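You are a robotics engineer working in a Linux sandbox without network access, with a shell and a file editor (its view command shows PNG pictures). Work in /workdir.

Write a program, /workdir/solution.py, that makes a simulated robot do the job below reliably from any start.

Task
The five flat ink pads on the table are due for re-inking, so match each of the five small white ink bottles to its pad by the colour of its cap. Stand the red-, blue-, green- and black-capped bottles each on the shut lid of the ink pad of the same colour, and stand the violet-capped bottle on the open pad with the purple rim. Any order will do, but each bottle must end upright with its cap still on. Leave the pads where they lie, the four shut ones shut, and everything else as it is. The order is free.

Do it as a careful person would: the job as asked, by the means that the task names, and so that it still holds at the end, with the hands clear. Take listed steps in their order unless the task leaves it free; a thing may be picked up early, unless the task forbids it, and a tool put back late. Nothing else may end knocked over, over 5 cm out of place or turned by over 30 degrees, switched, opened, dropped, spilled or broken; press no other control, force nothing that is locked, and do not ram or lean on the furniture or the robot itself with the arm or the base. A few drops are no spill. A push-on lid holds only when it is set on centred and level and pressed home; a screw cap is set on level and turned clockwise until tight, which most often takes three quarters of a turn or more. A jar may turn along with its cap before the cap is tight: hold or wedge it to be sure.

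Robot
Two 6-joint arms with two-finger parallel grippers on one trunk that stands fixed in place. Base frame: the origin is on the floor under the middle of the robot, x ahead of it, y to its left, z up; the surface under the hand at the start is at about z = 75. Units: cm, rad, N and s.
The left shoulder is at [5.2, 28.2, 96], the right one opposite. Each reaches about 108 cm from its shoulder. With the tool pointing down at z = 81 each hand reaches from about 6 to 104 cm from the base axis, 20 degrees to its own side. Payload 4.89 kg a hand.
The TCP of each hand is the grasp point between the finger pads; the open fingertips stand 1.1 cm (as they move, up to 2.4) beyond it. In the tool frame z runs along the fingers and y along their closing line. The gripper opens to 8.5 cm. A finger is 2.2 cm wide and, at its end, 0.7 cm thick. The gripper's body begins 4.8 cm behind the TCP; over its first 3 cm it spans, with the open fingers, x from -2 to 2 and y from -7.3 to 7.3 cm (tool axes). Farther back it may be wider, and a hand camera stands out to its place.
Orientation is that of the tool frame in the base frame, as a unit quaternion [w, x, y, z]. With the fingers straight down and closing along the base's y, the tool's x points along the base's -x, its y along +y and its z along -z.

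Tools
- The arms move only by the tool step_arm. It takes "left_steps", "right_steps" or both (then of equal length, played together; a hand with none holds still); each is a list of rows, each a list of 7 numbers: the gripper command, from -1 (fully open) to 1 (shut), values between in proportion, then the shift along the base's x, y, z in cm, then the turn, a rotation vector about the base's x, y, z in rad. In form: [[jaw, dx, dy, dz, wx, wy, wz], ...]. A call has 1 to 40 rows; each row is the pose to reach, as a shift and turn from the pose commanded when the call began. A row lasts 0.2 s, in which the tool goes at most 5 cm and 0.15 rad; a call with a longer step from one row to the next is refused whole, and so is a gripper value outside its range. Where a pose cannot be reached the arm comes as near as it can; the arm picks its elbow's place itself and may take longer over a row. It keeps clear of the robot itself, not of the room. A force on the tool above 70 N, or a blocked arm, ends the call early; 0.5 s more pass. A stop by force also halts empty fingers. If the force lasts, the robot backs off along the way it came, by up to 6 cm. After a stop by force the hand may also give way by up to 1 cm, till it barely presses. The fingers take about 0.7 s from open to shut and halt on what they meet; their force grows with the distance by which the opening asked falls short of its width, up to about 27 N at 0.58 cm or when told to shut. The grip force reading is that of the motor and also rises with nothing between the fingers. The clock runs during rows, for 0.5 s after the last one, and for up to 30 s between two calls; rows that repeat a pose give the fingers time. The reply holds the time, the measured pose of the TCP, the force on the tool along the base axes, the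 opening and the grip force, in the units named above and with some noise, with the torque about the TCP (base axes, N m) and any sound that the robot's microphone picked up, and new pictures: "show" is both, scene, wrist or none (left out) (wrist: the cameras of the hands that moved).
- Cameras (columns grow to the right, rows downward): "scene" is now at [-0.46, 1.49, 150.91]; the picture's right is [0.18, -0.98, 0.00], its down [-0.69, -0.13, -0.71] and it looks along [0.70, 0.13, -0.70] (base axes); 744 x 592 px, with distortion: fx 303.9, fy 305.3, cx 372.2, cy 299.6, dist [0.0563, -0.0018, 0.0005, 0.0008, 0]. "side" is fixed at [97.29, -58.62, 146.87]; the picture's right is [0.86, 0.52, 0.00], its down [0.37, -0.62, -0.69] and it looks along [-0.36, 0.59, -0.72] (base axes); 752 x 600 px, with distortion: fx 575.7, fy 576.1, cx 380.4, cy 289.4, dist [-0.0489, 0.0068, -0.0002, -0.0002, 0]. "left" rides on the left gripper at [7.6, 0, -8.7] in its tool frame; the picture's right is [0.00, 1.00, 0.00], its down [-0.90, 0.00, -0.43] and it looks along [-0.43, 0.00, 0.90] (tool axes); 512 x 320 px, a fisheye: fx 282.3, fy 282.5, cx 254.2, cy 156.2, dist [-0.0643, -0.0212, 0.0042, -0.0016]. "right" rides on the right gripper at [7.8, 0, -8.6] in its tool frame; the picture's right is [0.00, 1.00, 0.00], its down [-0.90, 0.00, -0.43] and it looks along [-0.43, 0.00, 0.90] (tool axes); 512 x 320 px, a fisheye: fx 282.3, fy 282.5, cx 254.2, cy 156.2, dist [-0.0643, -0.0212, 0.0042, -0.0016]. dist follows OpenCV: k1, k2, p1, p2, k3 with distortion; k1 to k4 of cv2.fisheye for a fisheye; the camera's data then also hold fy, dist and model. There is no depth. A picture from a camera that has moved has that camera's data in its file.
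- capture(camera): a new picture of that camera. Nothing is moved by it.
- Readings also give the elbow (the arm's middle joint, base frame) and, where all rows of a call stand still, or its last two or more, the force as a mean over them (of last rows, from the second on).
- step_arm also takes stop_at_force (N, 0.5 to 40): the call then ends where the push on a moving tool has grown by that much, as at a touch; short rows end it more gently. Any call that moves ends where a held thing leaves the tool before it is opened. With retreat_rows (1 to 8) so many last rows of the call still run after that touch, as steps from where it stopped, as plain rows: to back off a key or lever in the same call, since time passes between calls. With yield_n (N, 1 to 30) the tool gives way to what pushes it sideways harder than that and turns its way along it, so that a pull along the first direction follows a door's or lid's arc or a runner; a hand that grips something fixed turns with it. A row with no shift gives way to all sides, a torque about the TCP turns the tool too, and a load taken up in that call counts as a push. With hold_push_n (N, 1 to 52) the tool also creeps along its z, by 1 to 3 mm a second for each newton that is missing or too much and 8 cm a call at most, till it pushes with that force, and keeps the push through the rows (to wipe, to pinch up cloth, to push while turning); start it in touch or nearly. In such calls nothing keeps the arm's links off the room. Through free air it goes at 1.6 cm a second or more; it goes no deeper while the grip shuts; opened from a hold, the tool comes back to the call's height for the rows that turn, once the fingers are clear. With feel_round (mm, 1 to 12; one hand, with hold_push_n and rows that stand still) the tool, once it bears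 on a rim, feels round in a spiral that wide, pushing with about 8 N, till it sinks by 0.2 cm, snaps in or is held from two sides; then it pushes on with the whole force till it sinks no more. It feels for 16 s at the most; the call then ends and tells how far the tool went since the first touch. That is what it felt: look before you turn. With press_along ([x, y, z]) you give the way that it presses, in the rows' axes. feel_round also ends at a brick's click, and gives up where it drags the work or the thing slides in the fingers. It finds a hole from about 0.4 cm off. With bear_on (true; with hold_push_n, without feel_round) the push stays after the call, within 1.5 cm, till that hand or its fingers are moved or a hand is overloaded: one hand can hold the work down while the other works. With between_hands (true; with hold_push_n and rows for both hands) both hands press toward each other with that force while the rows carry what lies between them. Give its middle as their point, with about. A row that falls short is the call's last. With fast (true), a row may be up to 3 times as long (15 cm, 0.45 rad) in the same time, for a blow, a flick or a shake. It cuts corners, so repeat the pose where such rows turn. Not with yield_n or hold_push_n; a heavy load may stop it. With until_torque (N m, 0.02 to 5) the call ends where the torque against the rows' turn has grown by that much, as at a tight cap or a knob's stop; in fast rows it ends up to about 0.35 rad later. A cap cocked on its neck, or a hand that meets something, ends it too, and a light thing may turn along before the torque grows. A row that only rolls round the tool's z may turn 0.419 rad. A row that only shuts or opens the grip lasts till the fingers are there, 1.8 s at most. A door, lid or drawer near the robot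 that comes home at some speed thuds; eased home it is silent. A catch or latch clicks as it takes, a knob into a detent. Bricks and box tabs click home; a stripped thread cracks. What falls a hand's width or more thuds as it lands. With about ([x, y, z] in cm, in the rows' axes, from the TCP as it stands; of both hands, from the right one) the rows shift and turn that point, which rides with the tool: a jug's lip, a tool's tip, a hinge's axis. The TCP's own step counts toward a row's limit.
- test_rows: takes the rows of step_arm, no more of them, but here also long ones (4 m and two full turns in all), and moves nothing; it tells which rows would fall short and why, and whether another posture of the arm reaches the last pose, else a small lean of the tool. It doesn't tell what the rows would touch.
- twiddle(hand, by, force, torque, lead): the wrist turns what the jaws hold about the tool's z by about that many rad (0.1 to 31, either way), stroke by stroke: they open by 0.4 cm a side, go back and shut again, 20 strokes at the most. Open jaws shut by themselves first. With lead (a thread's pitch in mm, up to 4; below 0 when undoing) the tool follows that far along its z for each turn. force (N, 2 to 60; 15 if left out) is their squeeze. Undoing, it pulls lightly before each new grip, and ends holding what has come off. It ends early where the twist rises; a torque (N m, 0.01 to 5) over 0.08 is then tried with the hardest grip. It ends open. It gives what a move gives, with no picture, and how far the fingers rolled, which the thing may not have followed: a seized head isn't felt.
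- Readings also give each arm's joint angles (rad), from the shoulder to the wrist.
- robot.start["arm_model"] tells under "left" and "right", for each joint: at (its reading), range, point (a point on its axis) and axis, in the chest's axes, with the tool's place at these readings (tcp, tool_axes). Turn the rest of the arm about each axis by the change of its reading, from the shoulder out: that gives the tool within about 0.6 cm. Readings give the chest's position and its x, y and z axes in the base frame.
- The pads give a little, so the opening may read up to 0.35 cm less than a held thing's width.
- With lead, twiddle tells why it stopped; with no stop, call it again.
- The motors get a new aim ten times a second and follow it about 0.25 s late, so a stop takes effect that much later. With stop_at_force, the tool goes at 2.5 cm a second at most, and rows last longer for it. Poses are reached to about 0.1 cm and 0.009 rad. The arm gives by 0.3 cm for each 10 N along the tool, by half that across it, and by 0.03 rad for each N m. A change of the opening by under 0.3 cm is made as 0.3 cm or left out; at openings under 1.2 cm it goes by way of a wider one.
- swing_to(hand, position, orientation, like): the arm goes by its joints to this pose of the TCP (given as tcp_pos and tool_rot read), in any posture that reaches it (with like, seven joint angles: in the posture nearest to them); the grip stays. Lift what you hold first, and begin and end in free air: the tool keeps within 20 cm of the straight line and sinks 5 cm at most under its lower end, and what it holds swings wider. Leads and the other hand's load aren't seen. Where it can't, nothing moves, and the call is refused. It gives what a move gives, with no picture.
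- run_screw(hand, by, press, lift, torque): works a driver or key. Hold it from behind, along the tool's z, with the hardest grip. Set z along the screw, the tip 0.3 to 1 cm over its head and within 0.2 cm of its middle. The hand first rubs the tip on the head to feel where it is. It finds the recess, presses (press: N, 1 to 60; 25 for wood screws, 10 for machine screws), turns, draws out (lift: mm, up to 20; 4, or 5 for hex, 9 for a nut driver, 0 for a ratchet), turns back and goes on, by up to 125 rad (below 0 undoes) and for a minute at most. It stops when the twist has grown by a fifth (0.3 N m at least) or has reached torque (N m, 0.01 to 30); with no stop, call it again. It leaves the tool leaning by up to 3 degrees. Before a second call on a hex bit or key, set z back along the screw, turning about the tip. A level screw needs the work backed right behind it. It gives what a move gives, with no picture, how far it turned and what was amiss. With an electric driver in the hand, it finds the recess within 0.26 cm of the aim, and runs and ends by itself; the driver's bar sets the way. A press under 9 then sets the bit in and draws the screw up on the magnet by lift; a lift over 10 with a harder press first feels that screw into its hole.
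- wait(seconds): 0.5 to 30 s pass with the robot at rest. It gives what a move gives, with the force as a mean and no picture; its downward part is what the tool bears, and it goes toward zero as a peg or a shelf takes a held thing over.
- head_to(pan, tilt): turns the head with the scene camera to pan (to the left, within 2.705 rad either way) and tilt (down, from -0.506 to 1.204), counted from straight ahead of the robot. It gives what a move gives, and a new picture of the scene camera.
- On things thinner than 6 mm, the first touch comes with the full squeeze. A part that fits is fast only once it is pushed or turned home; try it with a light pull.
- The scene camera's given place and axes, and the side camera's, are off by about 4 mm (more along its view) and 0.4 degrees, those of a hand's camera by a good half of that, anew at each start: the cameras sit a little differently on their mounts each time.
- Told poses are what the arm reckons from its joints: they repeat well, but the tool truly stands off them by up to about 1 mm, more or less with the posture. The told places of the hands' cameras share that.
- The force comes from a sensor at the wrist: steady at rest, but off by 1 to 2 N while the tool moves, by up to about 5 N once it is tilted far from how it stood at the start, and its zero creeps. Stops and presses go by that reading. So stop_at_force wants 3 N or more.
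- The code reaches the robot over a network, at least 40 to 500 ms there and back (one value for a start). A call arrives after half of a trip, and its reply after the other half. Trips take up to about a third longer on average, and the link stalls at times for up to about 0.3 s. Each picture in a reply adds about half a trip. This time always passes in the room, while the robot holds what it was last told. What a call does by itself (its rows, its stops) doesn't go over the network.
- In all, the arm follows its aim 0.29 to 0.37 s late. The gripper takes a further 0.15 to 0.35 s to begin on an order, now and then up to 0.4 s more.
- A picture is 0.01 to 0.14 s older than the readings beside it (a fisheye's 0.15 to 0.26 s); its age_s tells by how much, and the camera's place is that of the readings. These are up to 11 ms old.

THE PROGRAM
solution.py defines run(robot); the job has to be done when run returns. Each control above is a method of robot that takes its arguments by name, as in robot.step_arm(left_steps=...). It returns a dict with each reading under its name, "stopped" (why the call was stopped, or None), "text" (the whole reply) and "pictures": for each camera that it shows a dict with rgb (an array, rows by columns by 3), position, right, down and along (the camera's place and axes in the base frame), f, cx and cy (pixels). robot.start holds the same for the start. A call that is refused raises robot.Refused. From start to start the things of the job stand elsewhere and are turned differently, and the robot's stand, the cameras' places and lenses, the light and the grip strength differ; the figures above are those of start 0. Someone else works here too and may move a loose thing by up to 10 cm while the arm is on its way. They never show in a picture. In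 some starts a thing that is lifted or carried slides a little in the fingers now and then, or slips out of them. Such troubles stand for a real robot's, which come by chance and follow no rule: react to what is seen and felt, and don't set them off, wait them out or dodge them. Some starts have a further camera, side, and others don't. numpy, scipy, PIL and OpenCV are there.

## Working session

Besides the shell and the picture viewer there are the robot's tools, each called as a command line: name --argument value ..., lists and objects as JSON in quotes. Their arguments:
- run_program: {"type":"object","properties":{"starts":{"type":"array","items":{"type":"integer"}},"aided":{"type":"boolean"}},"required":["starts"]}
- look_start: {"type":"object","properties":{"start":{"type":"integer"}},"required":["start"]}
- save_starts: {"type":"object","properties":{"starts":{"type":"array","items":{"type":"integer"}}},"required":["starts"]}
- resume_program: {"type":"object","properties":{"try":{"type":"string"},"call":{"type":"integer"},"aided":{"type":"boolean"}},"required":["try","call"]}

Start 0 reads:
time_s: 0.0
left_tcp_pos: [66.03, 24.93, 106.09]
left_tool_rot: [0.0, -0.001, 1.0, 0.0]
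left_contact_force: [0.0, 0.0, 0.0]
left_torque: [0.0, 0.0, 0.0]
left_grip_width: 8.51
left_grip_force: 0.0
left_joint angles: [0.061, 0.293, 0.0, 1.44, 1.733, 1.571, 0.061]
left_elbow: [18.19, 40.61, 136.71]
right_tcp_pos: [55.09, -30.11, 106.13]
right_tool_rot: [0.001, -0.001, 1.0, 0.0]
right_contact_force: [0.0, 0.0, 0.0]
right_torque: [0.0, 0.0, 0.0]
right_grip_width: 8.51
right_grip_force: 0.1
right_joint angles: [-0.031, 0.007, 0.0, 1.773, 1.784, 1.571, -0.033]
right_elbow: [6.29, -41.32, 138.5]
chest position: [-0.0, 0.02, 95.99]
chest axes: [[1.0, 0.0, 0.0], [0.0, 1.0, 0.0], [0.0, 0.0, 1.0]]
head pan, tilt: [0.182, 0.775]
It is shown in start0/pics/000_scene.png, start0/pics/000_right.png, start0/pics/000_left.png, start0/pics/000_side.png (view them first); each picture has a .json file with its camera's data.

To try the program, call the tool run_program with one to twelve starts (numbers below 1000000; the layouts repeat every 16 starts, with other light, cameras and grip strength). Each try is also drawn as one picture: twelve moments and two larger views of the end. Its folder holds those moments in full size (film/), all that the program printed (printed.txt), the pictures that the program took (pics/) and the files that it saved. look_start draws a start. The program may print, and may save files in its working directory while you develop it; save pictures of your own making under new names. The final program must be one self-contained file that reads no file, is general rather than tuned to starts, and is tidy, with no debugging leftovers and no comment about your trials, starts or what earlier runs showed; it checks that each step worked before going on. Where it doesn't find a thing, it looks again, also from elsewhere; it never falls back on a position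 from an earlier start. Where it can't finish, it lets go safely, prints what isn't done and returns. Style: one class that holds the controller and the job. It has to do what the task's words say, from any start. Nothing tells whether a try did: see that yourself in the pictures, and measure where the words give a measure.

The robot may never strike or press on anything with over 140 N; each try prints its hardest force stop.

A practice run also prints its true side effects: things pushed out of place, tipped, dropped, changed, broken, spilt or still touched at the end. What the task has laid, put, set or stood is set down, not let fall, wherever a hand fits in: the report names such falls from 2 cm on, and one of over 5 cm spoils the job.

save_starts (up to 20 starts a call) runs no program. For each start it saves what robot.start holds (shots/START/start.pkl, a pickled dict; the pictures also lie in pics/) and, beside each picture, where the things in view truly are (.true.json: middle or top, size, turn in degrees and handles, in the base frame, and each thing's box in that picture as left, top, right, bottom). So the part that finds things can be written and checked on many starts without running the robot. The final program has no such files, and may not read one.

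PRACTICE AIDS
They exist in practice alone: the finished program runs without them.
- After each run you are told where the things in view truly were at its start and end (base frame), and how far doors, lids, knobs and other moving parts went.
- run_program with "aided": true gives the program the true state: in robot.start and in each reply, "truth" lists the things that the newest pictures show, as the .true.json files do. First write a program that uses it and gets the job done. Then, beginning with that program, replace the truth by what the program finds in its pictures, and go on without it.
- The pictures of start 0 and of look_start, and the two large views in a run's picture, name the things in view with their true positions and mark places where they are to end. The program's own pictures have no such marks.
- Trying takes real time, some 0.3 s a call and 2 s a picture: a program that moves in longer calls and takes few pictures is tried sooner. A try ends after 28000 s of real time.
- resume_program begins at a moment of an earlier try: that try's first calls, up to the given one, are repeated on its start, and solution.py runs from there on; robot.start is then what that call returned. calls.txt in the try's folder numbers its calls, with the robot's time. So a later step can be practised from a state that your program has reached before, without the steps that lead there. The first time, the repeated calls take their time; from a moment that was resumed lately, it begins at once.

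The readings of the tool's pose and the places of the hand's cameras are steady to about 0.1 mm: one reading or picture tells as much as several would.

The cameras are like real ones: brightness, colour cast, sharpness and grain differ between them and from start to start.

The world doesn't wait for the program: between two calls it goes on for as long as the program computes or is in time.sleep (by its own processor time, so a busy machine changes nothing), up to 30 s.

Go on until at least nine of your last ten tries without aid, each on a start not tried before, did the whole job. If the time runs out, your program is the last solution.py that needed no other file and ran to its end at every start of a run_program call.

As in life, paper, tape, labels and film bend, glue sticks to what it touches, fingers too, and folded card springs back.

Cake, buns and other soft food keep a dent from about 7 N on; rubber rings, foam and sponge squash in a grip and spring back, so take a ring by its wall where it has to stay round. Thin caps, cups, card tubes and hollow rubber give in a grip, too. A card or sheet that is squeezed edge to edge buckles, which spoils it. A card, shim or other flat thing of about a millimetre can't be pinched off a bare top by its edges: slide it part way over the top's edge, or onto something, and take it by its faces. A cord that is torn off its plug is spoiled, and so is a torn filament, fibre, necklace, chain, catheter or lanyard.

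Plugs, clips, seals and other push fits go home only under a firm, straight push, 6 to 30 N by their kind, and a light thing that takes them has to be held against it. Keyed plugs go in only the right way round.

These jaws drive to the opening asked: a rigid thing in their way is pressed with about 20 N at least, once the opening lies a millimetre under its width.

```bash
cd /workdir; ls -laR . | head -50; cat start0/pics/*.json; nproc; free -g; python3 -c "import cv2, numpy, scipy; print(cv2.__version__, numpy.__version__, scipy.__version__)"; python3 --version
```

```text
.:
total 16
drwxr-xr-x  4 agent agent 4096 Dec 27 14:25 .
drwxr-xr-x 22 root  root  4096 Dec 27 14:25 ..
drwxr-xr-x  2 agent agent 4096 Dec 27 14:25 pics
drwxr-xr-x  3 agent agent 4096 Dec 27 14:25 start0

./pics:
total 8
drwxr-xr-x 2 agent agent 4096 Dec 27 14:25 .
drwxr-xr-x 4 agent agent 4096 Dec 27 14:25 ..

./start0:
total 12
drwxr-xr-x 3 agent agent 4096 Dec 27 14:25 .
drwxr-xr-x 4 agent agent 4096 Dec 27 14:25 ..
drwxr-xr-x 2 agent agent 4096 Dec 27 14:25 pics

./start0/pics:
total 1548
drwxr-xr-x 2 agent agent   4096 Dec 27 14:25 .
drwxr-xr-x 3 agent agent   4096 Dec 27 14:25 ..
-rw-r--r-- 1 agent agent    272 Jan  1  1970 000_left.json
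-rw-r--r-- 1 agent agent 221019 Jan  1  1970 000_left.png
-rw-r--r-- 1 agent agent    268 Jan  1  1970 000_right.json
-rw-r--r-- 1 agent agent 238535 Jan  1  1970 000_right.png
-rw-r--r-- 1 agent agent    271 Jan  1  1970 000_scene.json
-rw-r--r-- 1 agent agent 490534 Jan  1  1970 000_scene.png
-rw-r--r-- 1 agent agent    276 Jan  1  1970 000_side.json
-rw-r--r-- 1 agent agent 604296 Jan  1  1970 000_side.png
{"position": [58.61, 24.93, 114.76], "right": [-0.0003, 1.0, 0.0009], "down": [0.9029, -0.0001, 0.4298], "along": [0.4298, 0.0009, -0.9029], "f": 282.3, "cx": 254.2, "cy": 156.2, "fy": 282.5, "dist": [-0.0643, -0.0212, 0.0042, -0.0016], "model": "fisheye", "age_s": 0.219}{"position": [47.4, -30.06, 114.71], "right": [-0.0015, 1.0, 0.0001], "down": [0.9019, 0.0014, 0.432], "along": [0.432, 0.0006, -0.902], "f": 282.3, "cx": 254.2, "cy": 156.2, "fy": 282.5, "dist": [-0.0643, -0.0212, 0.0042, -0.0016], "model": "fisheye", "age_s": 0.205}{"position": [-0.46, 1.49, 150.91], "right": [0.1805, -0.9836, 0.0], "down": [-0.6879, -0.1263, -0.7147], "along": [0.703, 0.129, -0.6994], "f": 303.9, "cx": 372.2, "cy": 299.6, "fy": 305.3, "dist": [0.0563, -0.0018, 0.0005, 0.0008, 0], "model": "radial", "age_s": 0.093}{"position": [97.29, -58.62, 146.87], "right": [0.8562, 0.5166, 0.0], "down": [0.3724, -0.6171, -0.6932], "along": [-0.3582, 0.5935, -0.7207], "f": 575.7, "cx": 380.4, "cy": 289.4, "fy": 576.1, "dist": [-0.0489, 0.0068, -0.0002, -0.0002, 0], "model": "radial", "age_s": 0.077}2
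               total        used        free      shared  buff/cache   available
Mem:               3           0           3           0           0           3
Swap:              0           0           0
4.12.0 2.3.5 1.16.1
Python 3.13.15
```

View /workdir/start0/pics/000_scene.png

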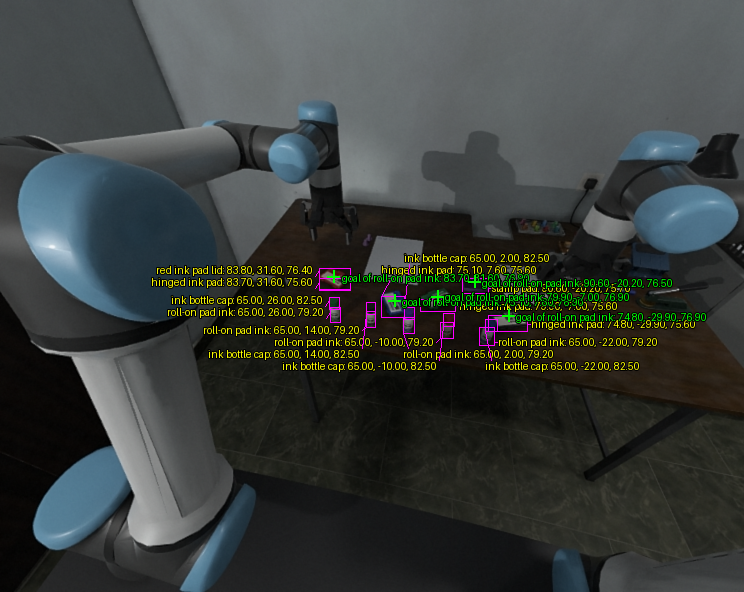

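View /workdir/start0/pics/000_right.png

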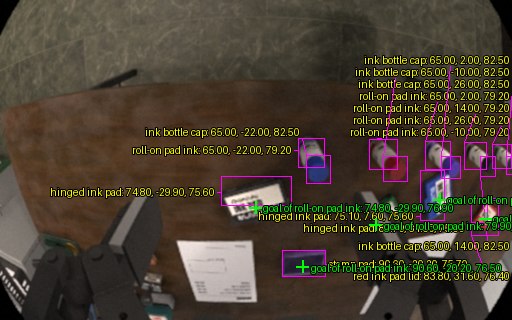

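View /workdir/start0/pics/000_left.png

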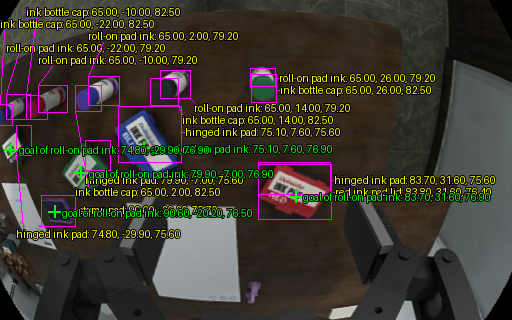

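View /workdir/start0/pics/000_side.png

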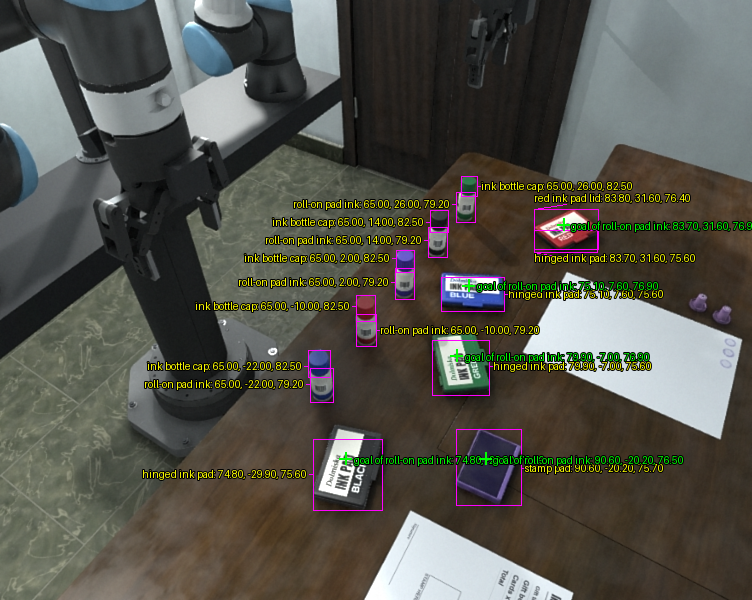

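save_starts --starts '[0,1,2,3,4,5,6,7,8,9,10,11,12,13,14,15]'

```text
shots/0: start.pkl, pics/000_scene.true.json, pics/000_right.true.json, pics/000_left.true.json, pics/000_side.true.json
shots/1: start.pkl, pics/000_scene.true.json, pics/000_right.true.json, pics/000_left.true.json, pics/000_side.true.json
shots/2: start.pkl, pics/000_scene.true.json, pics/000_right.true.json, pics/000_left.true.json, pics/000_side.true.json
shots/3: start.pkl, pics/000_scene.true.json, pics/000_right.true.json, pics/000_left.true.json, pics/000_side.true.json
shots/4: start.pkl, pics/000_scene.true.json, pics/000_right.true.json, pics/000_left.true.json, pics/000_side.true.json
shots/5: start.pkl, pics/000_scene.true.json, pics/000_right.true.json, pics/000_left.true.json, pics/000_side.true.json
shots/6: start.pkl, pics/000_scene.true.json, pics/000_right.true.json, pics/000_left.true.json, pics/000_side.true.json
shots/7: start.pkl, pics/000_scene.true.json, pics/000_right.true.json, pics/000_left.true.json, pics/000_side.true.json
shots/8: start.pkl, pics/000_scene.true.json, pics/000_right.true.json, pics/000_left.true.json, pics/000_side.true.json
shots/9: start.pkl, pics/000_scene.true.json, pics/000_right.true.json, pics/000_left.true.json, pics/000_side.true.json
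shots/10: start.pkl, pics/000_scene.true.json, pics/000_right.true.json, pics/000_left.true.json, pics/000_side.true.json
shots/11: start.pkl, pics/000_scene.true.json, pics/000_right.true.json, pics/000_left.true.json, pics/000_side.true.json
shots/12: start.pkl, pics/000_scene.true.json, pics/000_right.true.json, pics/000_left.true.json, pics/000_side.true.json
shots/13: start.pkl, pics/000_scene.true.json, pics/000_right.true.json, pics/000_left.true.json, pics/000_side.true.json
shots/14: start.pkl, pics/000_scene.true.json, pics/000_right.true.json, pics/000_left.true.json, pics/000_side.true.json
shots/15: start.pkl, pics/000_scene.true.json, pics/000_right.true.json, pics/000_left.true.json, pics/000_side.true.json
```

```bash
cd /workdir; ls shots/0 shots/0/pics; cat shots/0/pics/000_side.true.json; echo; python3 -c "
import pickle
d=pickle.load(open('shots/0/start.pkl','rb'))
for k,v in d.items():
    if k=='pictures':
        for c,p in v.items():
            print(c,{a:(b if a!='rgb' else b.shape) for a,b in p.items()})
    else: print(k,repr(v))
"
```

```text
shots/0:
pics
start.pkl

shots/0/pics:
000_left.json
000_left.png
000_left.true.json
000_right.json
000_right.png
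000_right.true.json
000_scene.json
000_scene.png
000_scene.true.json
000_side.json
000_side.png
000_side.true.json
{"time_s": 0.0, "things": [{"name": "roll-on pad ink", "centre": [65.0, -10.0, 79.2], "size": [3.0, 2.9, 8.4], "yaw": -90.0, "tilt": 0, "foot_top_z": [75.0, 83.4], "box": [356, 314, 376, 346]}, {"name": "hinged ink pad", "centre": [83.7, 31.6, 75.6], "size": [10.4, 6.8, 1.1], "yaw": 63.0, "tilt": 0, "foot_top_z": [75.0, 76.1], "box": [534, 230, 597, 252]}, {"name": "roll-on pad ink", "centre": [65.0, -22.0, 79.2], "size": [3.0, 2.9, 8.4], "yaw": -90.0, "tilt": 0, "foot_top_z": [75.0, 83.4], "box": [310, 368, 333, 402]}, {"name": "hinged ink pad", "centre": [75.1, 7.6, 75.6], "size": [10.4, 6.8, 1.1], "yaw": 27.0, "tilt": 0, "foot_top_z": [75.0, 76.1], "box": [441, 277, 504, 311]}, {"name": "roll-on pad ink", "centre": [65.0, 26.0, 79.2], "size": [3.0, 2.9, 8.4], "yaw": -90.0, "tilt": 0, "foot_top_z": [75.0, 83.4], "box": [456, 192, 475, 222]}, {"name": "hinged ink pad", "centre": [79.9, -7.0, 75.6], "size": [10.4, 6.8, 1.1], "yaw": 128.0, "tilt": 0, "foot_top_z": [75.0, 76.1], "box": [432, 340, 489, 395]}, {"name": "roll-on pad ink", "centre": [65.0, 14.0, 79.2], "size": [3.0, 2.9, 8.4], "yaw": -90.0, "tilt": 0, "foot_top_z": [75.0, 83.4], "box": [428, 227, 447, 257]}, {"name": "hinged ink pad", "centre": [74.8, -29.9, 75.6], "size": [10.4, 6.8, 1.1], "yaw": 108.0, "tilt": 0, "foot_top_z": [75.0, 76.1], "box": [313, 439, 382, 510]}, {"name": "roll-on pad ink", "centre": [65.0, 2.0, 79.2], "size": [3.0, 2.9, 8.4], "yaw": -90.0, "tilt": 0, "foot_top_z": [75.0, 83.4], "box": [395, 268, 414, 299]}, {"name": "stamp pad", "centre": [90.6, -20.2, 75.7], "size": [8.6, 6.0, 1.4], "yaw": -86.0, "tilt": 0, "foot_top_z": [75.0, 76.4], "box": [456, 429, 521, 505]}, {"name":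 "ink bottle cap", "centre": [65.0, 26.0, 82.5], "size": [2.8, 2.8, 2.6], "yaw": -90.0, "tilt": 0, "foot_top_z": [81.2, 83.8], "box": [461, 176, 477, 196]}, {"name": "ink bottle cap", "centre": [65.0, 14.0, 82.5], "size": [2.8, 2.8, 2.6], "yaw": -90.0, "tilt": 0, "foot_top_z": [81.2, 83.8], "box": [430, 210, 448, 232]}, {"name": "ink bottle cap", "centre": [65.0, -22.0, 82.5], "size": [2.8, 2.8, 2.6], "yaw": -90.0, "tilt": 0, "foot_top_z": [81.2, 83.8], "box": [308, 350, 330, 377]}, {"name": "ink bottle cap", "centre": [65.0, -10.0, 82.5], "size": [2.8, 2.8, 2.6], "yaw": -90.0, "tilt": 0, "foot_top_z": [81.2, 83.8], "box": [356, 295, 375, 321]}, {"name": "ink bottle cap", "centre": [65.0, 2.0, 82.5], "size": [2.8, 2.8, 2.6], "yaw": -90.0, "tilt": 0, "foot_top_z": [81.2, 83.8], "box": [396, 250, 414, 272]}, {"name": "red ink pad lid", "centre": [83.8, 31.6, 76.4], "handles": [[87.0, 29.9, 76.5]], "moves": "turns", "axis": [-0.45, -0.89, 0.0], "pivot": [80.6, 33.2, 76.0], "now": -0.0, "shut_open": [0.0, 125.0], "box": [534, 209, 598, 249]}]}
stopped None
text 'time_s: 0.0\nleft_tcp_pos: [66.03, 24.93, 106.09]\nleft_tool_rot: [0.0, -0.001, 1.0, 0.0]\nleft_contact_force: [0.0, 0.0, 0.0]\nleft_torque: [0.0, 0.0, 0.0]\nleft_grip_width: 8.51\nleft_grip_force: 0.0\nleft_joint angles: [0.061, 0.293, 0.0, 1.44, 1.733, 1.571, 0.061]\nleft_elbow: [18.19, 40.61, 136.71]\nright_tcp_pos: [55.09, -30.11, 106.13]\nright_tool_rot: [0.001, -0.001, 1.0, 0.0]\nright_contact_force: [0.0, 0.0, 0.0]\nright_torque: [0.0, 0.0, 0.0]\nright_grip_width: 8.51\nright_grip_force: 0.1\nright_joint angles: [-0.031, 0.007, 0.0, 1.773, 1.784, 1.571, -0.033]\nright_elbow: [6.29, -41.32, 138.5]\nchest position: [-0.0, 0.02, 95.99]\nchest axes: [[1.0, 0.0, 0.0], [0.0, 1.0, 0.0], [0.0, 0.0, 1.0]]\nhead pan, tilt: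 [0.182, 0.775]'
time_s 0.0
left_tcp_pos [66.03, 24.93, 106.09]
left_tool_rot [0.0, -0.001, 1.0, 0.0]
left_contact_force [0.0, 0.0, 0.0]
left_torque [0.0, 0.0, 0.0]
left_grip_width 8.51
left_grip_force 0.0
left_joint angles [0.061, 0.293, 0.0, 1.44, 1.733, 1.571, 0.061]
left_elbow [18.19, 40.61, 136.71]
right_tcp_pos [55.09, -30.11, 106.13]
right_tool_rot [0.001, -0.001, 1.0, 0.0]
right_contact_force [0.0, 0.0, 0.0]
right_torque [0.0, 0.0, 0.0]
right_grip_width 8.51
right_grip_force 0.1
right_joint angles [-0.031, 0.007, 0.0, 1.773, 1.784, 1.571, -0.033]
right_elbow [6.29, -41.32, 138.5]
chest position [-0.0, 0.02, 95.99]
chest axes [[1.0, 0.0, 0.0], [0.0, 1.0, 0.0], [0.0, 0.0, 1.0]]
head pan, tilt [0.182, 0.775]
scene {'position': array([ -0.46,   1.49, 150.91]), 'right': array([ 0.1805, -0.9836,  0.    ]), 'down': array([-0.6879, -0.1263, -0.7147]), 'along': array([ 0.703 ,  0.129 , -0.6994]), 'f': 303.9, 'cx': 372.2, 'cy': 299.6, 'fy': 305.3, 'dist': array([ 0.0563, -0.0018,  0.0005,  0.0008,  0.    ]), 'model': 'radial', 'age_s': 0.093, 'rgb': (592, 744, 3)}
right {'position': array([ 47.4 , -30.06, 114.71]), 'right': array([-1.5e-03,  1.0e+00,  1.0e-04]), 'down': array([0.9019, 0.0014, 0.432 ]), 'along': array([ 4.32e-01,  6.00e-04, -9.02e-01]), 'f': 282.3, 'cx': 254.2, 'cy': 156.2, 'fy': 282.5, 'dist': array([-0.0643, -0.0212,  0.0042, -0.0016]), 'model': 'fisheye', 'age_s': 0.205, 'rgb': (320, 512, 3)}
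left {'position': array([ 58.61,  24.93, 114.76]), 'right': array([-3.e-04,  1.e+00,  9.e-04]), 'down': array([ 9.029e-01, -1.000e-04,  4.298e-01]), 'along': array([ 4.298e-01,  9.000e-04, -9.029e-01]), 'f': 282.3, 'cx': 254.2, 'cy': 156.2, 'fy': 282.5, 'dist': array([-0.0643, -0.0212,  0.0042, -0.0016]), 'model': 'fisheye', 'age_s': 0.219, 'rgb': (320, 512, 3)}
side {'position': array([ 97.29, -58.62, 146.87]), 'right': array([0.8562, 0.5166, 0.    ]), 'down': array([ 0.3724, -0.6171, -0.6932]), 'along': array([-0.3582,  0.5935, -0.7207]), 'f': 575.7, 'cx': 380.4, 'cy': 289.4, 'fy': 576.1, 'dist': array([-0.0489,  0.0068, -0.0002, -0.0002,  0.    ]), 'model': 'radial', 'age_s': 0.077, 'rgb': (600, 752, 3)}
arm_model {'left': {'at': [0.06074, 0.29374, 0.0, 1.44042, 1.73381, 1.57097, 0.06178], 'range': [[-2.96706, 2.96706], [-1.65806, 1.95477], [0.0, 0.0], [0.03491, 2.86234], [-1.15192, 4.76475], [-2.96706, 2.96706], [-3.05433, 3.05433]], 'point': [[6.0, 42.0, 0.0], [5.16, 28.23, 0.0], [5.16, 28.23, 0.0], [18.24, 40.55, 40.68], [56.85, 38.2, 34.3], [56.08, 25.53, 34.3], [66.06, 24.92, 24.3]], 'axis': [[0.0, 0.0, -1.0], [0.0607, 0.9982, 0.0], [0.0, 0.0, 0.0], [0.0607, 0.9982, 0.0], [-0.0607, -0.9982, 0.0], [0.9982, -0.0607, -0.0003], [0.0003, -0.0003, 1.0]], 'slides': [False, False, False, False, False, False, False], 'tcp': [66.05, 24.93, 10.09], 'tool_axes': [[-1.0, -0.0009, 0.0003], [-0.0009, 1.0, 0.0003], [-0.0003, 0.0003, -1.0]]}, 'right': {'at': [-0.03089, 0.00733, 0.0, 1.77343, 1.78303, 1.57132, -0.03246], 'range': [[-2.96706, 2.96706], [-1.65806, 1.95477], [0.0, 0.0], [0.03491, 2.86234], [-1.15192, 4.76475], [-2.96706, 2.96706], [-3.05433, 3.05433]], 'point': [[6.0, -42.0, 0.0], [6.43, -28.21, 0.0], [6.43, -28.21, 0.0], [6.34, -41.31, 42.5], [44.66, -42.49, 34.33],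 [45.05, -29.8, 34.33], [55.07, -30.11, 24.35]], 'axis': [[0.0, 0.0, 1.0], [0.0308, 0.9995, 0.0], [0.0, 0.0, 0.0], [0.0308, 0.9995, 0.0], [-0.0308, -0.9995, 0.0], [-0.9995, 0.0308, -0.0022], [0.0022, -0.0005, -1.0]], 'slides': [False, False, False, False, False, False, False], 'tcp': [55.1, -30.12, 10.14], 'tool_axes': [[-1.0, -0.0017, -0.0022], [-0.0017, 1.0, -0.0005], [0.0022, -0.0005, -1.0]]}}
```

```bash
cd /workdir; cat > dump.py <<'E'
import pickle, json, glob, sys
for s in range(16):
    d=pickle.load(open(f'shots/{s}/start.pkl','rb'))
    print('==',s, d['left_tcp_pos'], d['right_tcp_pos'], d['left_tool_rot'], d['right_tool_rot'], d['head pan, tilt'], d['chest position'], list(d['pictures']), d['pictures']['scene']['position'], [ (c,p['rgb'].shape,p['f']) for c,p in d['pictures'].items()])
    seen={}
    for f in glob.glob(f'shots/{s}/pics/*.true.json'):
        for t in json.load(open(f))['things']:
            seen[(t['name'],tuple(t['centre']))]=t
    for k in sorted(seen):
        t=seen[k]
        if 'cap' in t['name']: continue
        print('   ',t['name'],t['centre'],t.get('size'),t.get('yaw'),t.get('foot_top_z'))
E
python3 dump.py
```

```text
== 0 [66.03, 24.93, 106.09] [55.09, -30.11, 106.13] [0.0, -0.001, 1.0, 0.0] [0.001, -0.001, 1.0, 0.0] [0.182, 0.775] [-0.0, 0.02, 95.99] ['scene', 'right', 'left', 'side'] [ -0.46   1.49 150.91] [('scene', (592, 744, 3), 303.9), ('right', (320, 512, 3), 282.3), ('left', (320, 512, 3), 282.3), ('side', (600, 752, 3), 575.7)]
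    hinged ink pad [74.8, -29.9, 75.6] [10.4, 6.8, 1.1] 108.0 [75.0, 76.1]
    hinged ink pad [75.1, 7.6, 75.6] [10.4, 6.8, 1.1] 27.0 [75.0, 76.1]
    hinged ink pad [79.9, -7.0, 75.6] [10.4, 6.8, 1.1] 128.0 [75.0, 76.1]
    hinged ink pad [83.7, 31.6, 75.6] [10.4, 6.8, 1.1] 63.0 [75.0, 76.1]
    red ink pad lid [83.8, 31.6, 76.4] None None None
    roll-on pad ink [65.0, -22.0, 79.2] [3.0, 2.9, 8.4] -90.0 [75.0, 83.4]
    roll-on pad ink [65.0, -10.0, 79.2] [3.0, 2.9, 8.4] -90.0 [75.0, 83.4]
    roll-on pad ink [65.0, 2.0, 79.2] [3.0, 2.9, 8.4] -90.0 [75.0, 83.4]
    roll-on pad ink [65.0, 14.0, 79.2] [3.0, 2.9, 8.4] -90.0 [75.0, 83.4]
    roll-on pad ink [65.0, 26.0, 79.2] [3.0, 2.9, 8.4] -90.0 [75.0, 83.4]
    stamp pad [90.6, -20.2, 75.7] [8.6, 6.0, 1.4] -86.0 [75.0, 76.4]
== 1 [65.33, 27.73, 99.02] [61.97, -29.16, 100.35] [0.0, 0.0, 1.0, 0.0] [0.0, 0.0, 1.0, 0.0] [-0.061, 0.703] [0.01, -0.0, 96.01] ['scene', 'right', 'left', 'side'] [-5.000e-02 -5.200e-01  1.515e+02] [('scene', (592, 744, 3), 363.3), ('right', (320, 512, 3), 282.3), ('left', (320, 512, 3), 282.3), ('side', (600, 752, 3), 623.6)]
    black ink pad lid [67.4, -37.4, 76.4] None None None
    hinged ink pad [67.5, -37.4, 75.6] [10.4, 6.8, 1.1] -62.0 [75.0, 76.1]
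    hinged ink pad [74.6, -16.5, 75.6] [10.4, 6.8, 1.1] -15.0 [75.0, 76.1]
    hinged ink pad [78.2, 23.0, 75.6] [10.4, 6.8, 1.1] -66.0 [75.0, 76.1]
    hinged ink pad [80.4, 4.2, 75.6] [10.4, 6.8, 1.1] 159.0 [75.0, 76.1]
    red ink pad lid [78.1, 23.0, 76.4] None None None
    roll-on pad ink [65.0, -27.0, 79.2] [3.0, 2.9, 8.4] -90.0 [75.0, 83.4]
    roll-on pad ink [65.0, -15.0, 79.2] [3.0, 2.9, 8.4] -90.0 [75.0, 83.4]
    roll-on pad ink [65.0, -3.0, 79.2] [3.0, 2.9, 8.4] -90.0 [75.0, 83.4]
    roll-on pad ink [65.0, 9.0, 79.2] [3.0, 2.9, 8.4] -90.0 [75.0, 83.4]
    roll-on pad ink [65.0, 21.0, 79.2] [3.0, 2.9, 8.4] -90.0 [75.0, 83.4]
    stamp pad [92.3, -21.6, 75.7] [8.6, 6.0, 1.4] -66.0 [75.0, 76.4]
== 2 [65.07, 30.24, 105.88] [54.78, -27.18, 99.02] [0.0, 0.0, 1.0, 0.001] [0.0, 0.0, 1.0, 0.0] [-0.208, 0.635] [-0.01, 0.0, 95.99] ['scene', 'right', 'left', 'side'] [ 4.000e-02 -1.820e+00  1.521e+02] [('scene', (592, 744, 3), 283.5), ('right', (320, 512, 3), 282.3), ('left', (320, 512, 3), 282.3), ('side', (600, 752, 3), 660.5)]
    black ink pad lid [70.1, -30.7, 76.4] None None None
    hinged ink pad [70.0, -30.7, 75.6] [10.4, 6.8, 1.1] 71.0 [75.0, 76.1]
    hinged ink pad [72.1, -8.4, 75.6] [10.4, 6.8, 1.1] 74.0 [75.0, 76.1]
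    hinged ink pad [74.7, 11.4, 75.6] [10.4, 6.8, 1.1] -2.0 [75.0, 76.1]
    hinged ink pad [76.9, 22.8, 75.6] [10.4, 6.8, 1.1] -114.0 [75.0, 76.1]
    red ink pad lid [76.8, 22.8, 76.4] None None None
    roll-on pad ink [60.0, -22.0, 79.2] [3.0, 2.9, 8.4] -90.0 [75.0, 83.4]
    roll-on pad ink [60.0, -10.0, 79.2] [3.0, 2.9, 8.4] -90.0 [75.0, 83.4]
    roll-on pad ink [60.0, 2.0, 79.2] [3.0, 2.9, 8.4] -90.0 [75.0, 83.4]
    roll-on pad ink [60.0, 14.0, 79.2] [3.0, 2.9, 8.4] -90.0 [75.0, 83.4]
    roll-on pad ink [60.0, 26.0, 79.2] [3.0, 2.9, 8.4] -90.0 [75.0, 83.4]
    stamp pad [84.3, -13.9, 75.7] [8.6, 6.0, 1.4] -157.0 [75.0, 76.4]
== 3 [63.33, 28.94, 106.11] [64.99, -26.46, 98.26] [0.0, 0.0, 1.0, 0.0] [0.0, 0.0, 1.0, 0.0] [0.279, 0.805] [-0.0, 0.0, 96.01] ['scene', 'right', 'left', 'side'] [ -0.78   2.24 150.67] [('scene', (592, 744, 3), 308.1), ('right', (320, 512, 3), 282.3), ('left', (320, 512, 3), 282.3), ('side', (600, 752, 3), 625.5)]
    black ink pad lid [69.5, -19.1, 76.4] None None None
    hinged ink pad [69.5, -19.0, 75.6] [10.4, 6.8, 1.1] -1.0 [75.0, 76.1]
    hinged ink pad [69.7, 13.5, 75.6] [10.4, 6.8, 1.1] -147.0 [75.0, 76.1]
    hinged ink pad [70.6, 0.4, 75.6] [10.4, 6.8, 1.1] 28.0 [75.0, 76.1]
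    hinged ink pad [74.6, 41.8, 75.6] [10.4, 6.8, 1.1] 148.0 [75.0, 76.1]
    roll-on pad ink [60.0, -17.0, 79.2] [3.0, 2.9, 8.4] -90.0 [75.0, 83.4]
    roll-on pad ink [60.0, -5.0, 79.2] [3.0, 2.9, 8.4] -90.0 [75.0, 83.4]
    roll-on pad ink [60.0, 7.0, 79.2] [3.0, 2.9, 8.4] -90.0 [75.0, 83.4]
    roll-on pad ink [60.0, 19.0, 79.2] [3.0, 2.9, 8.4] -90.0 [75.0, 83.4]
    roll-on pad ink [60.0, 31.0, 79.2] [3.0, 2.9, 8.4] -90.0 [75.0, 83.4]
    stamp pad [90.6, -2.5, 75.7] [8.6, 6.0, 1.4] -96.0 [75.0, 76.4]
== 4 [68.69, 27.82, 96.13] [65.77, -31.1, 99.88] [0.0, 0.0, 1.0, 0.0] [0.0, 0.0, 1.0, 0.0] [0.017, 0.794] [-0.0, -0.0, 95.99] ['scene', 'right', 'left', 'side'] [-4.2000e-01  1.5000e-01  1.5074e+02] [('scene', (592, 744, 3), 264.9), ('right', (320, 512, 3), 282.3), ('left', (320, 512, 3), 282.3), ('side', (600, 752, 3), 630.3)]
    black ink pad lid [72.1, -31.0, 76.4] None None None
    hinged ink pad [72.1, -31.0, 75.6] [10.4, 6.8, 1.1] 141.0 [75.0, 76.1]
    hinged ink pad [73.3, 10.1, 75.6] [10.4, 6.8, 1.1] -120.0 [75.0, 76.1]
    hinged ink pad [75.8, 31.2, 75.6] [10.4, 6.8, 1.1] -118.0 [75.0, 76.1]
    hinged ink pad [78.9, -7.0, 75.6] [10.4, 6.8, 1.1] -99.0 [75.0, 76.1]
    red ink pad lid [75.7, 31.2, 76.4] None None None
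    roll-on pad ink [60.0, -17.0, 79.2] [3.0, 2.9, 8.4] -90.0 [75.0, 83.4]
    roll-on pad ink [60.0, -5.0, 79.2] [3.0, 2.9, 8.4] -90.0 [75.0, 83.4]
    roll-on pad ink [60.0, 7.0, 79.2] [3.0, 2.9, 8.4] -90.0 [75.0, 83.4]
    roll-on pad ink [60.0, 19.0, 79.2] [3.0, 2.9, 8.4] -90.0 [75.0, 83.4]
    roll-on pad ink [60.0, 31.0, 79.2] [3.0, 2.9, 8.4] -90.0 [75.0, 83.4]
    stamp pad [92.4, -15.4, 75.7] [8.6, 6.0, 1.4] 26.0 [75.0, 76.4]
== 5 [72.54, 33.59, 100.35] [67.86, -24.65, 99.63] [0.001, 0.0, 1.0, 0.0] [0.0, 0.0, 1.0, -0.001] [0.122, 0.784] [0.02, -0.01, 96.0] ['scene', 'right', 'left', 'side'] [ -0.43   1.   150.83] [('scene', (592, 744, 3), 338.0), ('right', (320, 512, 3), 282.3), ('left', (320, 512, 3), 282.3), ('side', (600, 752, 3), 585.2)]
    black ink pad lid [72.5, -33.7, 76.4] None None None
    green ink pad lid [73.6, -14.2, 76.4] None None None
    hinged ink pad [71.6, 10.9, 75.6] [10.4, 6.8, 1.1] 152.0 [75.0, 76.1]
    hinged ink pad [72.4, 29.2, 75.6] [10.4, 6.8, 1.1] -29.0 [75.0, 76.1]
    hinged ink pad [72.6, -33.7, 75.6] [10.4, 6.8, 1.1] -126.0 [75.0, 76.1]
    hinged ink pad [73.6, -14.1, 75.6] [10.4, 6.8, 1.1] 20.0 [75.0, 76.1]
    red ink pad lid [72.4, 29.1, 76.4] None None None
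    roll-on pad ink [60.0, -22.0, 79.2] [3.0, 2.9, 8.4] -90.0 [75.0, 83.4]
    roll-on pad ink [60.0, -10.0, 79.2] [3.0, 2.9, 8.4] -90.0 [75.0, 83.4]
    roll-on pad ink [60.0, 2.0, 79.2] [3.0, 2.9, 8.4] -90.0 [75.0, 83.4]
    roll-on pad ink [60.0, 14.0, 79.2] [3.0, 2.9, 8.4] -90.0 [75.0, 83.4]
    roll-on pad ink [60.0, 26.0, 79.2] [3.0, 2.9, 8.4] -90.0 [75.0, 83.4]
    stamp pad [86.2, -15.6, 75.7] [8.6, 6.0, 1.4] 144.0 [75.0, 76.4]
== 6 [51.69, 21.68, 98.14] [67.46, -42.06, 106.29] [0.001, 0.002, 1.0, 0.0] [0.001, 0.0, 1.0, 0.0] [0.129, 0.586] [-0.02, 0.01, 96.01] ['scene', 'right', 'left', 'side'] [  0.3    1.16 152.53] [('scene', (592, 744, 3), 270.5), ('right', (320, 512, 3), 282.3), ('left', (320, 512, 3), 282.3), ('side', (600, 752, 3), 635.8)]
    black ink pad lid [72.2, -28.5, 76.4] None None None
    hinged ink pad [69.2, 20.5, 75.6] [10.4, 6.8, 1.1] -73.0 [75.0, 76.1]
    hinged ink pad [70.3, 2.9, 75.6] [10.4, 6.8, 1.1] -139.0 [75.0, 76.1]
    hinged ink pad [72.3, -28.5, 75.6] [10.4, 6.8, 1.1] -96.0 [75.0, 76.1]
    hinged ink pad [74.9, -10.8, 75.6] [10.4, 6.8, 1.1] -57.0 [75.0, 76.1]
    red ink pad lid [69.1, 20.5, 76.4] None None None
    roll-on pad ink [60.0, -27.0, 79.2] [3.0, 2.9, 8.4] -90.0 [75.0, 83.4]
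    roll-on pad ink [60.0, -15.0, 79.2] [3.0, 2.9, 8.4] -90.0 [75.0, 83.4]
    roll-on pad ink [60.0, -3.0, 79.2] [3.0, 2.9, 8.4] -90.0 [75.0, 83.4]
    roll-on pad ink [60.0, 9.0, 79.2] [3.0, 2.9, 8.4] -90.0 [75.0, 83.4]
    roll-on pad ink [60.0, 21.0, 79.2] [3.0, 2.9, 8.4] -90.0 [75.0, 83.4]
    stamp pad [94.6, -24.1, 75.7] [8.6, 6.0, 1.4] -56.0 [75.0, 76.4]
== 7 [56.49, 23.68, 97.57] [66.29, -20.43, 100.76] [0.0, 0.0, 1.0, 0.0] [0.001, 0.0, 1.0, 0.0] [0.208, 0.723] [0.02, 0.0, 95.99] ['scene', 'right', 'left', 'side'] [ -0.28   1.74 151.35] [('scene', (592, 744, 3), 318.0), ('right', (320, 512, 3), 282.3), ('left', (320, 512, 3), 282.3), ('side', (600, 752, 3), 633.1)]
    black ink pad lid [69.1, -21.7, 76.4] None None None
    hinged ink pad [69.1, -21.6, 75.6] [10.4, 6.8, 1.1] -18.0 [75.0, 76.1]
    hinged ink pad [71.9, 26.4, 75.6] [10.4, 6.8, 1.1] -91.0 [75.0, 76.1]
    hinged ink pad [72.7, -8.0, 75.6] [10.4, 6.8, 1.1] -79.0 [75.0, 76.1]
    hinged ink pad [75.1, 9.7, 75.6] [10.4, 6.8, 1.1] -70.0 [75.0, 76.1]
    roll-on pad ink [60.0, -17.0, 79.2] [3.0, 2.9, 8.4] -90.0 [75.0, 83.4]
    roll-on pad ink [60.0, -5.0, 79.2] [3.0, 2.9, 8.4] -90.0 [75.0, 83.4]
    roll-on pad ink [60.0, 7.0, 79.2] [3.0, 2.9, 8.4] -90.0 [75.0, 83.4]
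    roll-on pad ink [60.0, 19.0, 79.2] [3.0, 2.9, 8.4] -90.0 [75.0, 83.4]
    roll-on pad ink [60.0, 31.0, 79.2] [3.0, 2.9, 8.4] -90.0 [75.0, 83.4]
    stamp pad [86.7, -11.1, 75.7] [8.6, 6.0, 1.4] 94.0 [75.0, 76.4]
== 8 [60.06, 24.96, 99.79] [64.84, -24.59, 101.51] [-0.001, 0.001, 1.0, 0.002] [-0.001, 0.001, 1.0, 0.001] [0.145, 0.742] [-0.01, 0.0, 96.0] ['scene', 'right', 'left', 'side'] [ -0.27   1.21 151.18] [('scene', (592, 744, 3), 287.4), ('right', (320, 512, 3), 282.3), ('left', (320, 512, 3), 282.3), ('side', (600, 752, 3), 648.6)]
    black ink pad lid [69.0, -26.5, 76.4] None None None
    hinged ink pad [67.2, -4.2, 75.6] [10.4, 6.8, 1.1] -34.0 [75.0, 76.1]
    hinged ink pad [67.2, 34.2, 75.6] [10.4, 6.8, 1.1] -92.0 [75.0, 76.1]
    hinged ink pad [68.6, 8.9, 75.6] [10.4, 6.8, 1.1] -171.0 [75.0, 76.1]
    hinged ink pad [69.0, -26.6, 75.6] [10.4, 6.8, 1.1] -172.0 [75.0, 76.1]
    red ink pad lid [67.1, 34.2, 76.4] None None None
    roll-on pad ink [55.0, -22.0, 79.2] [3.0, 2.9, 8.4] -90.0 [75.0, 83.4]
    roll-on pad ink [55.0, -10.0, 79.2] [3.0, 2.9, 8.4] -90.0 [75.0, 83.4]
    roll-on pad ink [55.0, 2.0, 79.2] [3.0, 2.9, 8.4] -90.0 [75.0, 83.4]
    roll-on pad ink [55.0, 14.0, 79.2] [3.0, 2.9, 8.4] -90.0 [75.0, 83.4]
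    roll-on pad ink [55.0, 26.0, 79.2] [3.0, 2.9, 8.4] -90.0 [75.0, 83.4]
    stamp pad [86.4, -6.1, 75.7] [8.6, 6.0, 1.4] -10.0 [75.0, 76.4]
== 9 [70.24, 34.05, 95.7] [51.64, -21.77, 101.98] [0.0, 0.0, 1.0, 0.0] [0.0, 0.0, 1.0, 0.0] [-0.237, 0.845] [0.02, 0.01, 95.98] ['scene', 'right', 'left', 'side'] [ -0.89  -1.86 150.34] [('scene', (592, 744, 3), 347.1), ('right', (320, 512, 3), 282.3), ('left', (320, 512, 3), 282.3), ('side', (600, 752, 3), 540.3)]
    black ink pad lid [62.3, -32.2, 76.4] None None None
    hinged ink pad [62.2, -32.2, 75.6] [10.4, 6.8, 1.1] 89.0 [75.0, 76.1]
    hinged ink pad [69.5, 24.4, 75.6] [10.4, 6.8, 1.1] -28.0 [75.0, 76.1]
    hinged ink pad [74.7, 9.4, 75.6] [10.4, 6.8, 1.1] 95.0 [75.0, 76.1]
    hinged ink pad [76.7, -8.9, 75.6] [10.4, 6.8, 1.1] -29.0 [75.0, 76.1]
    red ink pad lid [69.5, 24.3, 76.4] None None None
    roll-on pad ink [60.0, -22.0, 79.2] [3.0, 2.9, 8.4] -90.0 [75.0, 83.4]
    roll-on pad ink [60.0, -10.0, 79.2] [3.0, 2.9, 8.4] -90.0 [75.0, 83.4]
    roll-on pad ink [60.0, 2.0, 79.2] [3.0, 2.9, 8.4] -90.0 [75.0, 83.4]
    roll-on pad ink [60.0, 14.0, 79.2] [3.0, 2.9, 8.4] -90.0 [75.0, 83.4]
    roll-on pad ink [60.0, 26.0, 79.2] [3.0, 2.9, 8.4] -90.0 [75.0, 83.4]
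    stamp pad [89.4, -20.4, 75.7] [8.6, 6.0, 1.4] 93.0 [75.0, 76.4]
== 10 [70.78, 28.45, 95.73] [54.73, -30.15, 95.52] [0.0, 0.0, 1.0, 0.0] [-0.001, 0.0, 1.0, 0.0] [-0.061, 0.866] [-0.0, 0.01, 96.0] ['scene', 'right', 'left', 'side'] [ -0.8   -0.48 150.18] [('scene', (592, 744, 3), 371.6), ('right', (320, 512, 3), 282.3), ('left', (320, 512, 3), 282.3), ('side', (600, 752, 3), 776.8)]
    black ink pad lid [65.1, -32.9, 76.4] None None None
    hinged ink pad [65.2, -32.8, 75.6] [10.4, 6.8, 1.1] -53.0 [75.0, 76.1]
    hinged ink pad [69.2, -11.2, 75.6] [10.4, 6.8, 1.1] 3.0 [75.0, 76.1]
    hinged ink pad [69.9, 27.6, 75.6] [10.4, 6.8, 1.1] -75.0 [75.0, 76.1]
    hinged ink pad [70.3, 3.9, 75.6] [10.4, 6.8, 1.1] 53.0 [75.0, 76.1]
    red ink pad lid [69.8, 27.6, 76.4] None None None
    roll-on pad ink [60.0, -22.0, 79.2] [3.0, 2.9, 8.4] -90.0 [75.0, 83.4]
    roll-on pad ink [60.0, -10.0, 79.2] [3.0, 2.9, 8.4] -90.0 [75.0, 83.4]
    roll-on pad ink [60.0, 2.0, 79.2] [3.0, 2.9, 8.4] -90.0 [75.0, 83.4]
    roll-on pad ink [60.0, 14.0, 79.2] [3.0, 2.9, 8.4] -90.0 [75.0, 83.4]
    roll-on pad ink [60.0, 26.0, 79.2] [3.0, 2.9, 8.4] -90.0 [75.0, 83.4]
    stamp pad [91.1, -13.5, 75.7] [8.6, 6.0, 1.4] 92.0 [75.0, 76.4]
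== 11 [59.9, 17.61, 100.11] [66.57, -31.39, 99.1] [0.0, 0.001, 1.0, 0.0] [-0.002, -0.001, 1.0, 0.002] [-0.127, 0.698] [-0.01, 0.0, 95.99] ['scene', 'right', 'left', 'side'] [-8.0000e-02 -1.1000e+00  1.5155e+02] [('scene', (592, 744, 3), 269.2), ('right', (320, 512, 3), 282.3), ('left', (320, 512, 3), 282.3), ('side', (600, 752, 3), 532.0)]
    black ink pad lid [76.0, -34.8, 76.4] None None None
    hinged ink pad [76.0, -34.8, 75.6] [10.4, 6.8, 1.1] 142.0 [75.0, 76.1]
    hinged ink pad [76.0, 27.2, 75.6] [10.4, 6.8, 1.1] 19.0 [75.0, 76.1]
    hinged ink pad [77.4, -10.5, 75.6] [10.4, 6.8, 1.1] 32.0 [75.0, 76.1]
    hinged ink pad [83.2, 5.2, 75.6] [10.4, 6.8, 1.1] 84.0 [75.0, 76.1]
    roll-on pad ink [65.0, -22.0, 79.2] [3.0, 2.9, 8.4] -90.0 [75.0, 83.4]
    roll-on pad ink [65.0, -10.0, 79.2] [3.0, 2.9, 8.4] -90.0 [75.0, 83.4]
    roll-on pad ink [65.0, 2.0, 79.2] [3.0, 2.9, 8.4] -90.0 [75.0, 83.4]
    roll-on pad ink [65.0, 14.0, 79.2] [3.0, 2.9, 8.4] -90.0 [75.0, 83.4]
    roll-on pad ink [65.0, 26.0, 79.2] [3.0, 2.9, 8.4] -90.0 [75.0, 83.4]
    stamp pad [89.6, -15.4, 75.7] [8.6, 6.0, 1.4] -92.0 [75.0, 76.4]
== 12 [58.47, 19.84, 106.39] [67.79, -27.32, 103.29] [0.0, 0.0, 1.0, 0.0] [0.0, 0.0, 1.0, 0.0] [-0.049, 0.579] [-0.02, -0.01, 96.01] ['scene', 'right', 'left', 'side'] [  0.39  -0.45 152.59] [('scene', (592, 744, 3), 365.7), ('right', (320, 512, 3), 282.3), ('left', (320, 512, 3), 282.3), ('side', (600, 752, 3), 617.0)]
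    black ink pad lid [76.4, -24.7, 76.4] None None None
    hinged ink pad [75.9, 33.2, 75.6] [10.4, 6.8, 1.1] -61.0 [75.0, 76.1]
    hinged ink pad [76.4, -24.6, 75.6] [10.4, 6.8, 1.1] 27.0 [75.0, 76.1]
    hinged ink pad [81.0, -6.6, 75.6] [10.4, 6.8, 1.1] 88.0 [75.0, 76.1]
    hinged ink pad [82.2, 7.6, 75.6] [10.4, 6.8, 1.1] -79.0 [75.0, 76.1]
    roll-on pad ink [65.0, -22.0, 79.2] [3.0, 2.9, 8.4] -90.0 [75.0, 83.4]
    roll-on pad ink [65.0, -10.0, 79.2] [3.0, 2.9, 8.4] -90.0 [75.0, 83.4]
    roll-on pad ink [65.0, 2.0, 79.2] [3.0, 2.9, 8.4] -90.0 [75.0, 83.4]
    roll-on pad ink [65.0, 14.0, 79.2] [3.0, 2.9, 8.4] -90.0 [75.0, 83.4]
    roll-on pad ink [65.0, 26.0, 79.2] [3.0, 2.9, 8.4] -90.0 [75.0, 83.4]
    stamp pad [99.9, -10.0, 75.7] [8.6, 6.0, 1.4] -45.0 [75.0, 76.4]
== 13 [56.69, 28.43, 101.67] [66.27, -23.37, 105.83] [0.0, 0.0, 1.0, 0.0] [0.0, 0.0, 1.0, 0.001] [-0.18, 0.759] [0.01, 0.01, 95.99] ['scene', 'right', 'left', 'side'] [ -0.4   -1.5  151.03] [('scene', (592, 744, 3), 292.1), ('right', (320, 512, 3), 282.3), ('left', (320, 512, 3), 282.3), ('side', (600, 752, 3), 613.9)]
    black ink pad lid [63.6, -27.7, 76.4] None None None
    hinged ink pad [63.5, -27.7, 75.6] [10.4, 6.8, 1.1] 71.0 [75.0, 76.1]
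    hinged ink pad [65.3, 9.8, 75.6] [10.4, 6.8, 1.1] -3.0 [75.0, 76.1]
    hinged ink pad [66.3, 31.5, 75.6] [10.4, 6.8, 1.1] 71.0 [75.0, 76.1]
    hinged ink pad [66.9, -10.7, 75.6] [10.4, 6.8, 1.1] -139.0 [75.0, 76.1]
    red ink pad lid [66.4, 31.5, 76.4] None None None
    roll-on pad ink [55.0, -22.0, 79.2] [3.0, 2.9, 8.4] -90.0 [75.0, 83.4]
    roll-on pad ink [55.0, -10.0, 79.2] [3.0, 2.9, 8.4] -90.0 [75.0, 83.4]
    roll-on pad ink [55.0, 2.0, 79.2] [3.0, 2.9, 8.4] -90.0 [75.0, 83.4]
    roll-on pad ink [55.0, 14.0, 79.2] [3.0, 2.9, 8.4] -90.0 [75.0, 83.4]
    roll-on pad ink [55.0, 26.0, 79.2] [3.0, 2.9, 8.4] -90.0 [75.0, 83.4]
    stamp pad [86.4, -13.2, 75.7] [8.6, 6.0, 1.4] 111.0 [75.0, 76.4]
== 14 [53.15, 17.82, 102.85] [67.32, -28.59, 104.5] [0.0, 0.0, 1.0, 0.0] [0.0, 0.0, 1.0, 0.0] [0.147, 0.939] [0.01, 0.01, 95.99] ['scene', 'right', 'left', 'side'] [ -1.27   1.09 149.62] [('scene', (592, 744, 3), 277.3), ('right', (320, 512, 3), 282.3), ('left', (320, 512, 3), 282.3), ('side', (600, 752, 3), 588.9)]
    black ink pad lid [76.7, -35.8, 76.4] None None None
    hinged ink pad [72.2, 23.7, 75.6] [10.4, 6.8, 1.1] -89.0 [75.0, 76.1]
    hinged ink pad [75.6, 8.0, 75.6] [10.4, 6.8, 1.1] 125.0 [75.0, 76.1]
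    hinged ink pad [76.7, -35.7, 75.6] [10.4, 6.8, 1.1] 45.0 [75.0, 76.1]
    hinged ink pad [81.7, -9.8, 75.6] [10.4, 6.8, 1.1] 153.0 [75.0, 76.1]
    roll-on pad ink [65.0, -22.0, 79.2] [3.0, 2.9, 8.4] -90.0 [75.0, 83.4]
    roll-on pad ink [65.0, -10.0, 79.2] [3.0, 2.9, 8.4] -90.0 [75.0, 83.4]
    roll-on pad ink [65.0, 2.0, 79.2] [3.0, 2.9, 8.4] -90.0 [75.0, 83.4]
    roll-on pad ink [65.0, 14.0, 79.2] [3.0, 2.9, 8.4] -90.0 [75.0, 83.4]
    roll-on pad ink [65.0, 26.0, 79.2] [3.0, 2.9, 8.4] -90.0 [75.0, 83.4]
    stamp pad [99.6, -19.6, 75.7] [8.6, 6.0, 1.4] -78.0 [75.0, 76.4]
== 15 [63.62, 30.9, 97.22] [70.4, -35.83, 102.45] [0.0, 0.0, 1.0, 0.0] [0.001, 0.0, 1.0, -0.002] [0.075, 0.67] [0.01, 0.01, 96.0] ['scene', 'right', 'left', 'side'] [8.0000e-02 6.5000e-01 1.5179e+02] [('scene', (592, 744, 3), 326.2), ('right', (320, 512, 3), 282.3), ('left', (320, 512, 3), 282.3), ('side', (600, 752, 3), 781.2)]
    black ink pad lid [80.6, -23.8, 76.4] None None None
    hinged ink pad [74.0, -9.4, 75.6] [10.4, 6.8, 1.1] 154.0 [75.0, 76.1]
    hinged ink pad [80.1, 10.9, 75.6] [10.4, 6.8, 1.1] 55.0 [75.0, 76.1]
    hinged ink pad [80.6, -23.7, 75.6] [10.4, 6.8, 1.1] -34.0 [75.0, 76.1]
    hinged ink pad [80.7, 34.9, 75.6] [10.4, 6.8, 1.1] 153.0 [75.0, 76.1]
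    red ink pad lid [80.7, 35.0, 76.4] None None None
    roll-on pad ink [65.0, -22.0, 79.2] [3.0, 2.9, 8.4] -90.0 [75.0, 83.4]
    roll-on pad ink [65.0, -10.0, 79.2] [3.0, 2.9, 8.4] -90.0 [75.0, 83.4]
    roll-on pad ink [65.0, 2.0, 79.2] [3.0, 2.9, 8.4] -90.0 [75.0, 83.4]
    roll-on pad ink [65.0, 14.0, 79.2] [3.0, 2.9, 8.4] -90.0 [75.0, 83.4]
    roll-on pad ink [65.0, 26.0, 79.2] [3.0, 2.9, 8.4] -90.0 [75.0, 83.4]
    stamp pad [98.2, -13.1, 75.7] [8.6, 6.0, 1.4] 16.0 [75.0, 76.4]
```

```bash
cd /workdir; mkdir -p v; python3 -c "
import cv2, numpy as np
for g in range(2):
    rows=[]
    for s in range(g*8,g*8+8,2):
        r=[]
        for k in (s,s+1):
            for c in ('right','left'):
                im=cv2.imread(f'shots/{k}/pics/000_{c}.png'); im=cv2.resize(im,(512,320)); cv2.putText(im,f'{k}{c}',(5,15),0,0.5,(0,255,255)); r.append(im)
        rows.append(np.hstack(r))
    cv2.imwrite(f'v/wr{g}.png',np.vstack(rows))
for g in range(4):
    r=[]
    for k in range(g*4,g*4+4):
        im=cv2.imread(f'shots/{k}/pics/000_scene.png'); im=cv2.resize(im,(744,592)); cv2.putText(im,f'{k}',(5,15),0,0.5,(0,255,255)); r.append(im)
    cv2.imwrite(f'v/sc{g}.png',np.vstack([np.hstack(r[:2]),np.hstack(r[2:])]))
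"
```

```text
(no output)
```

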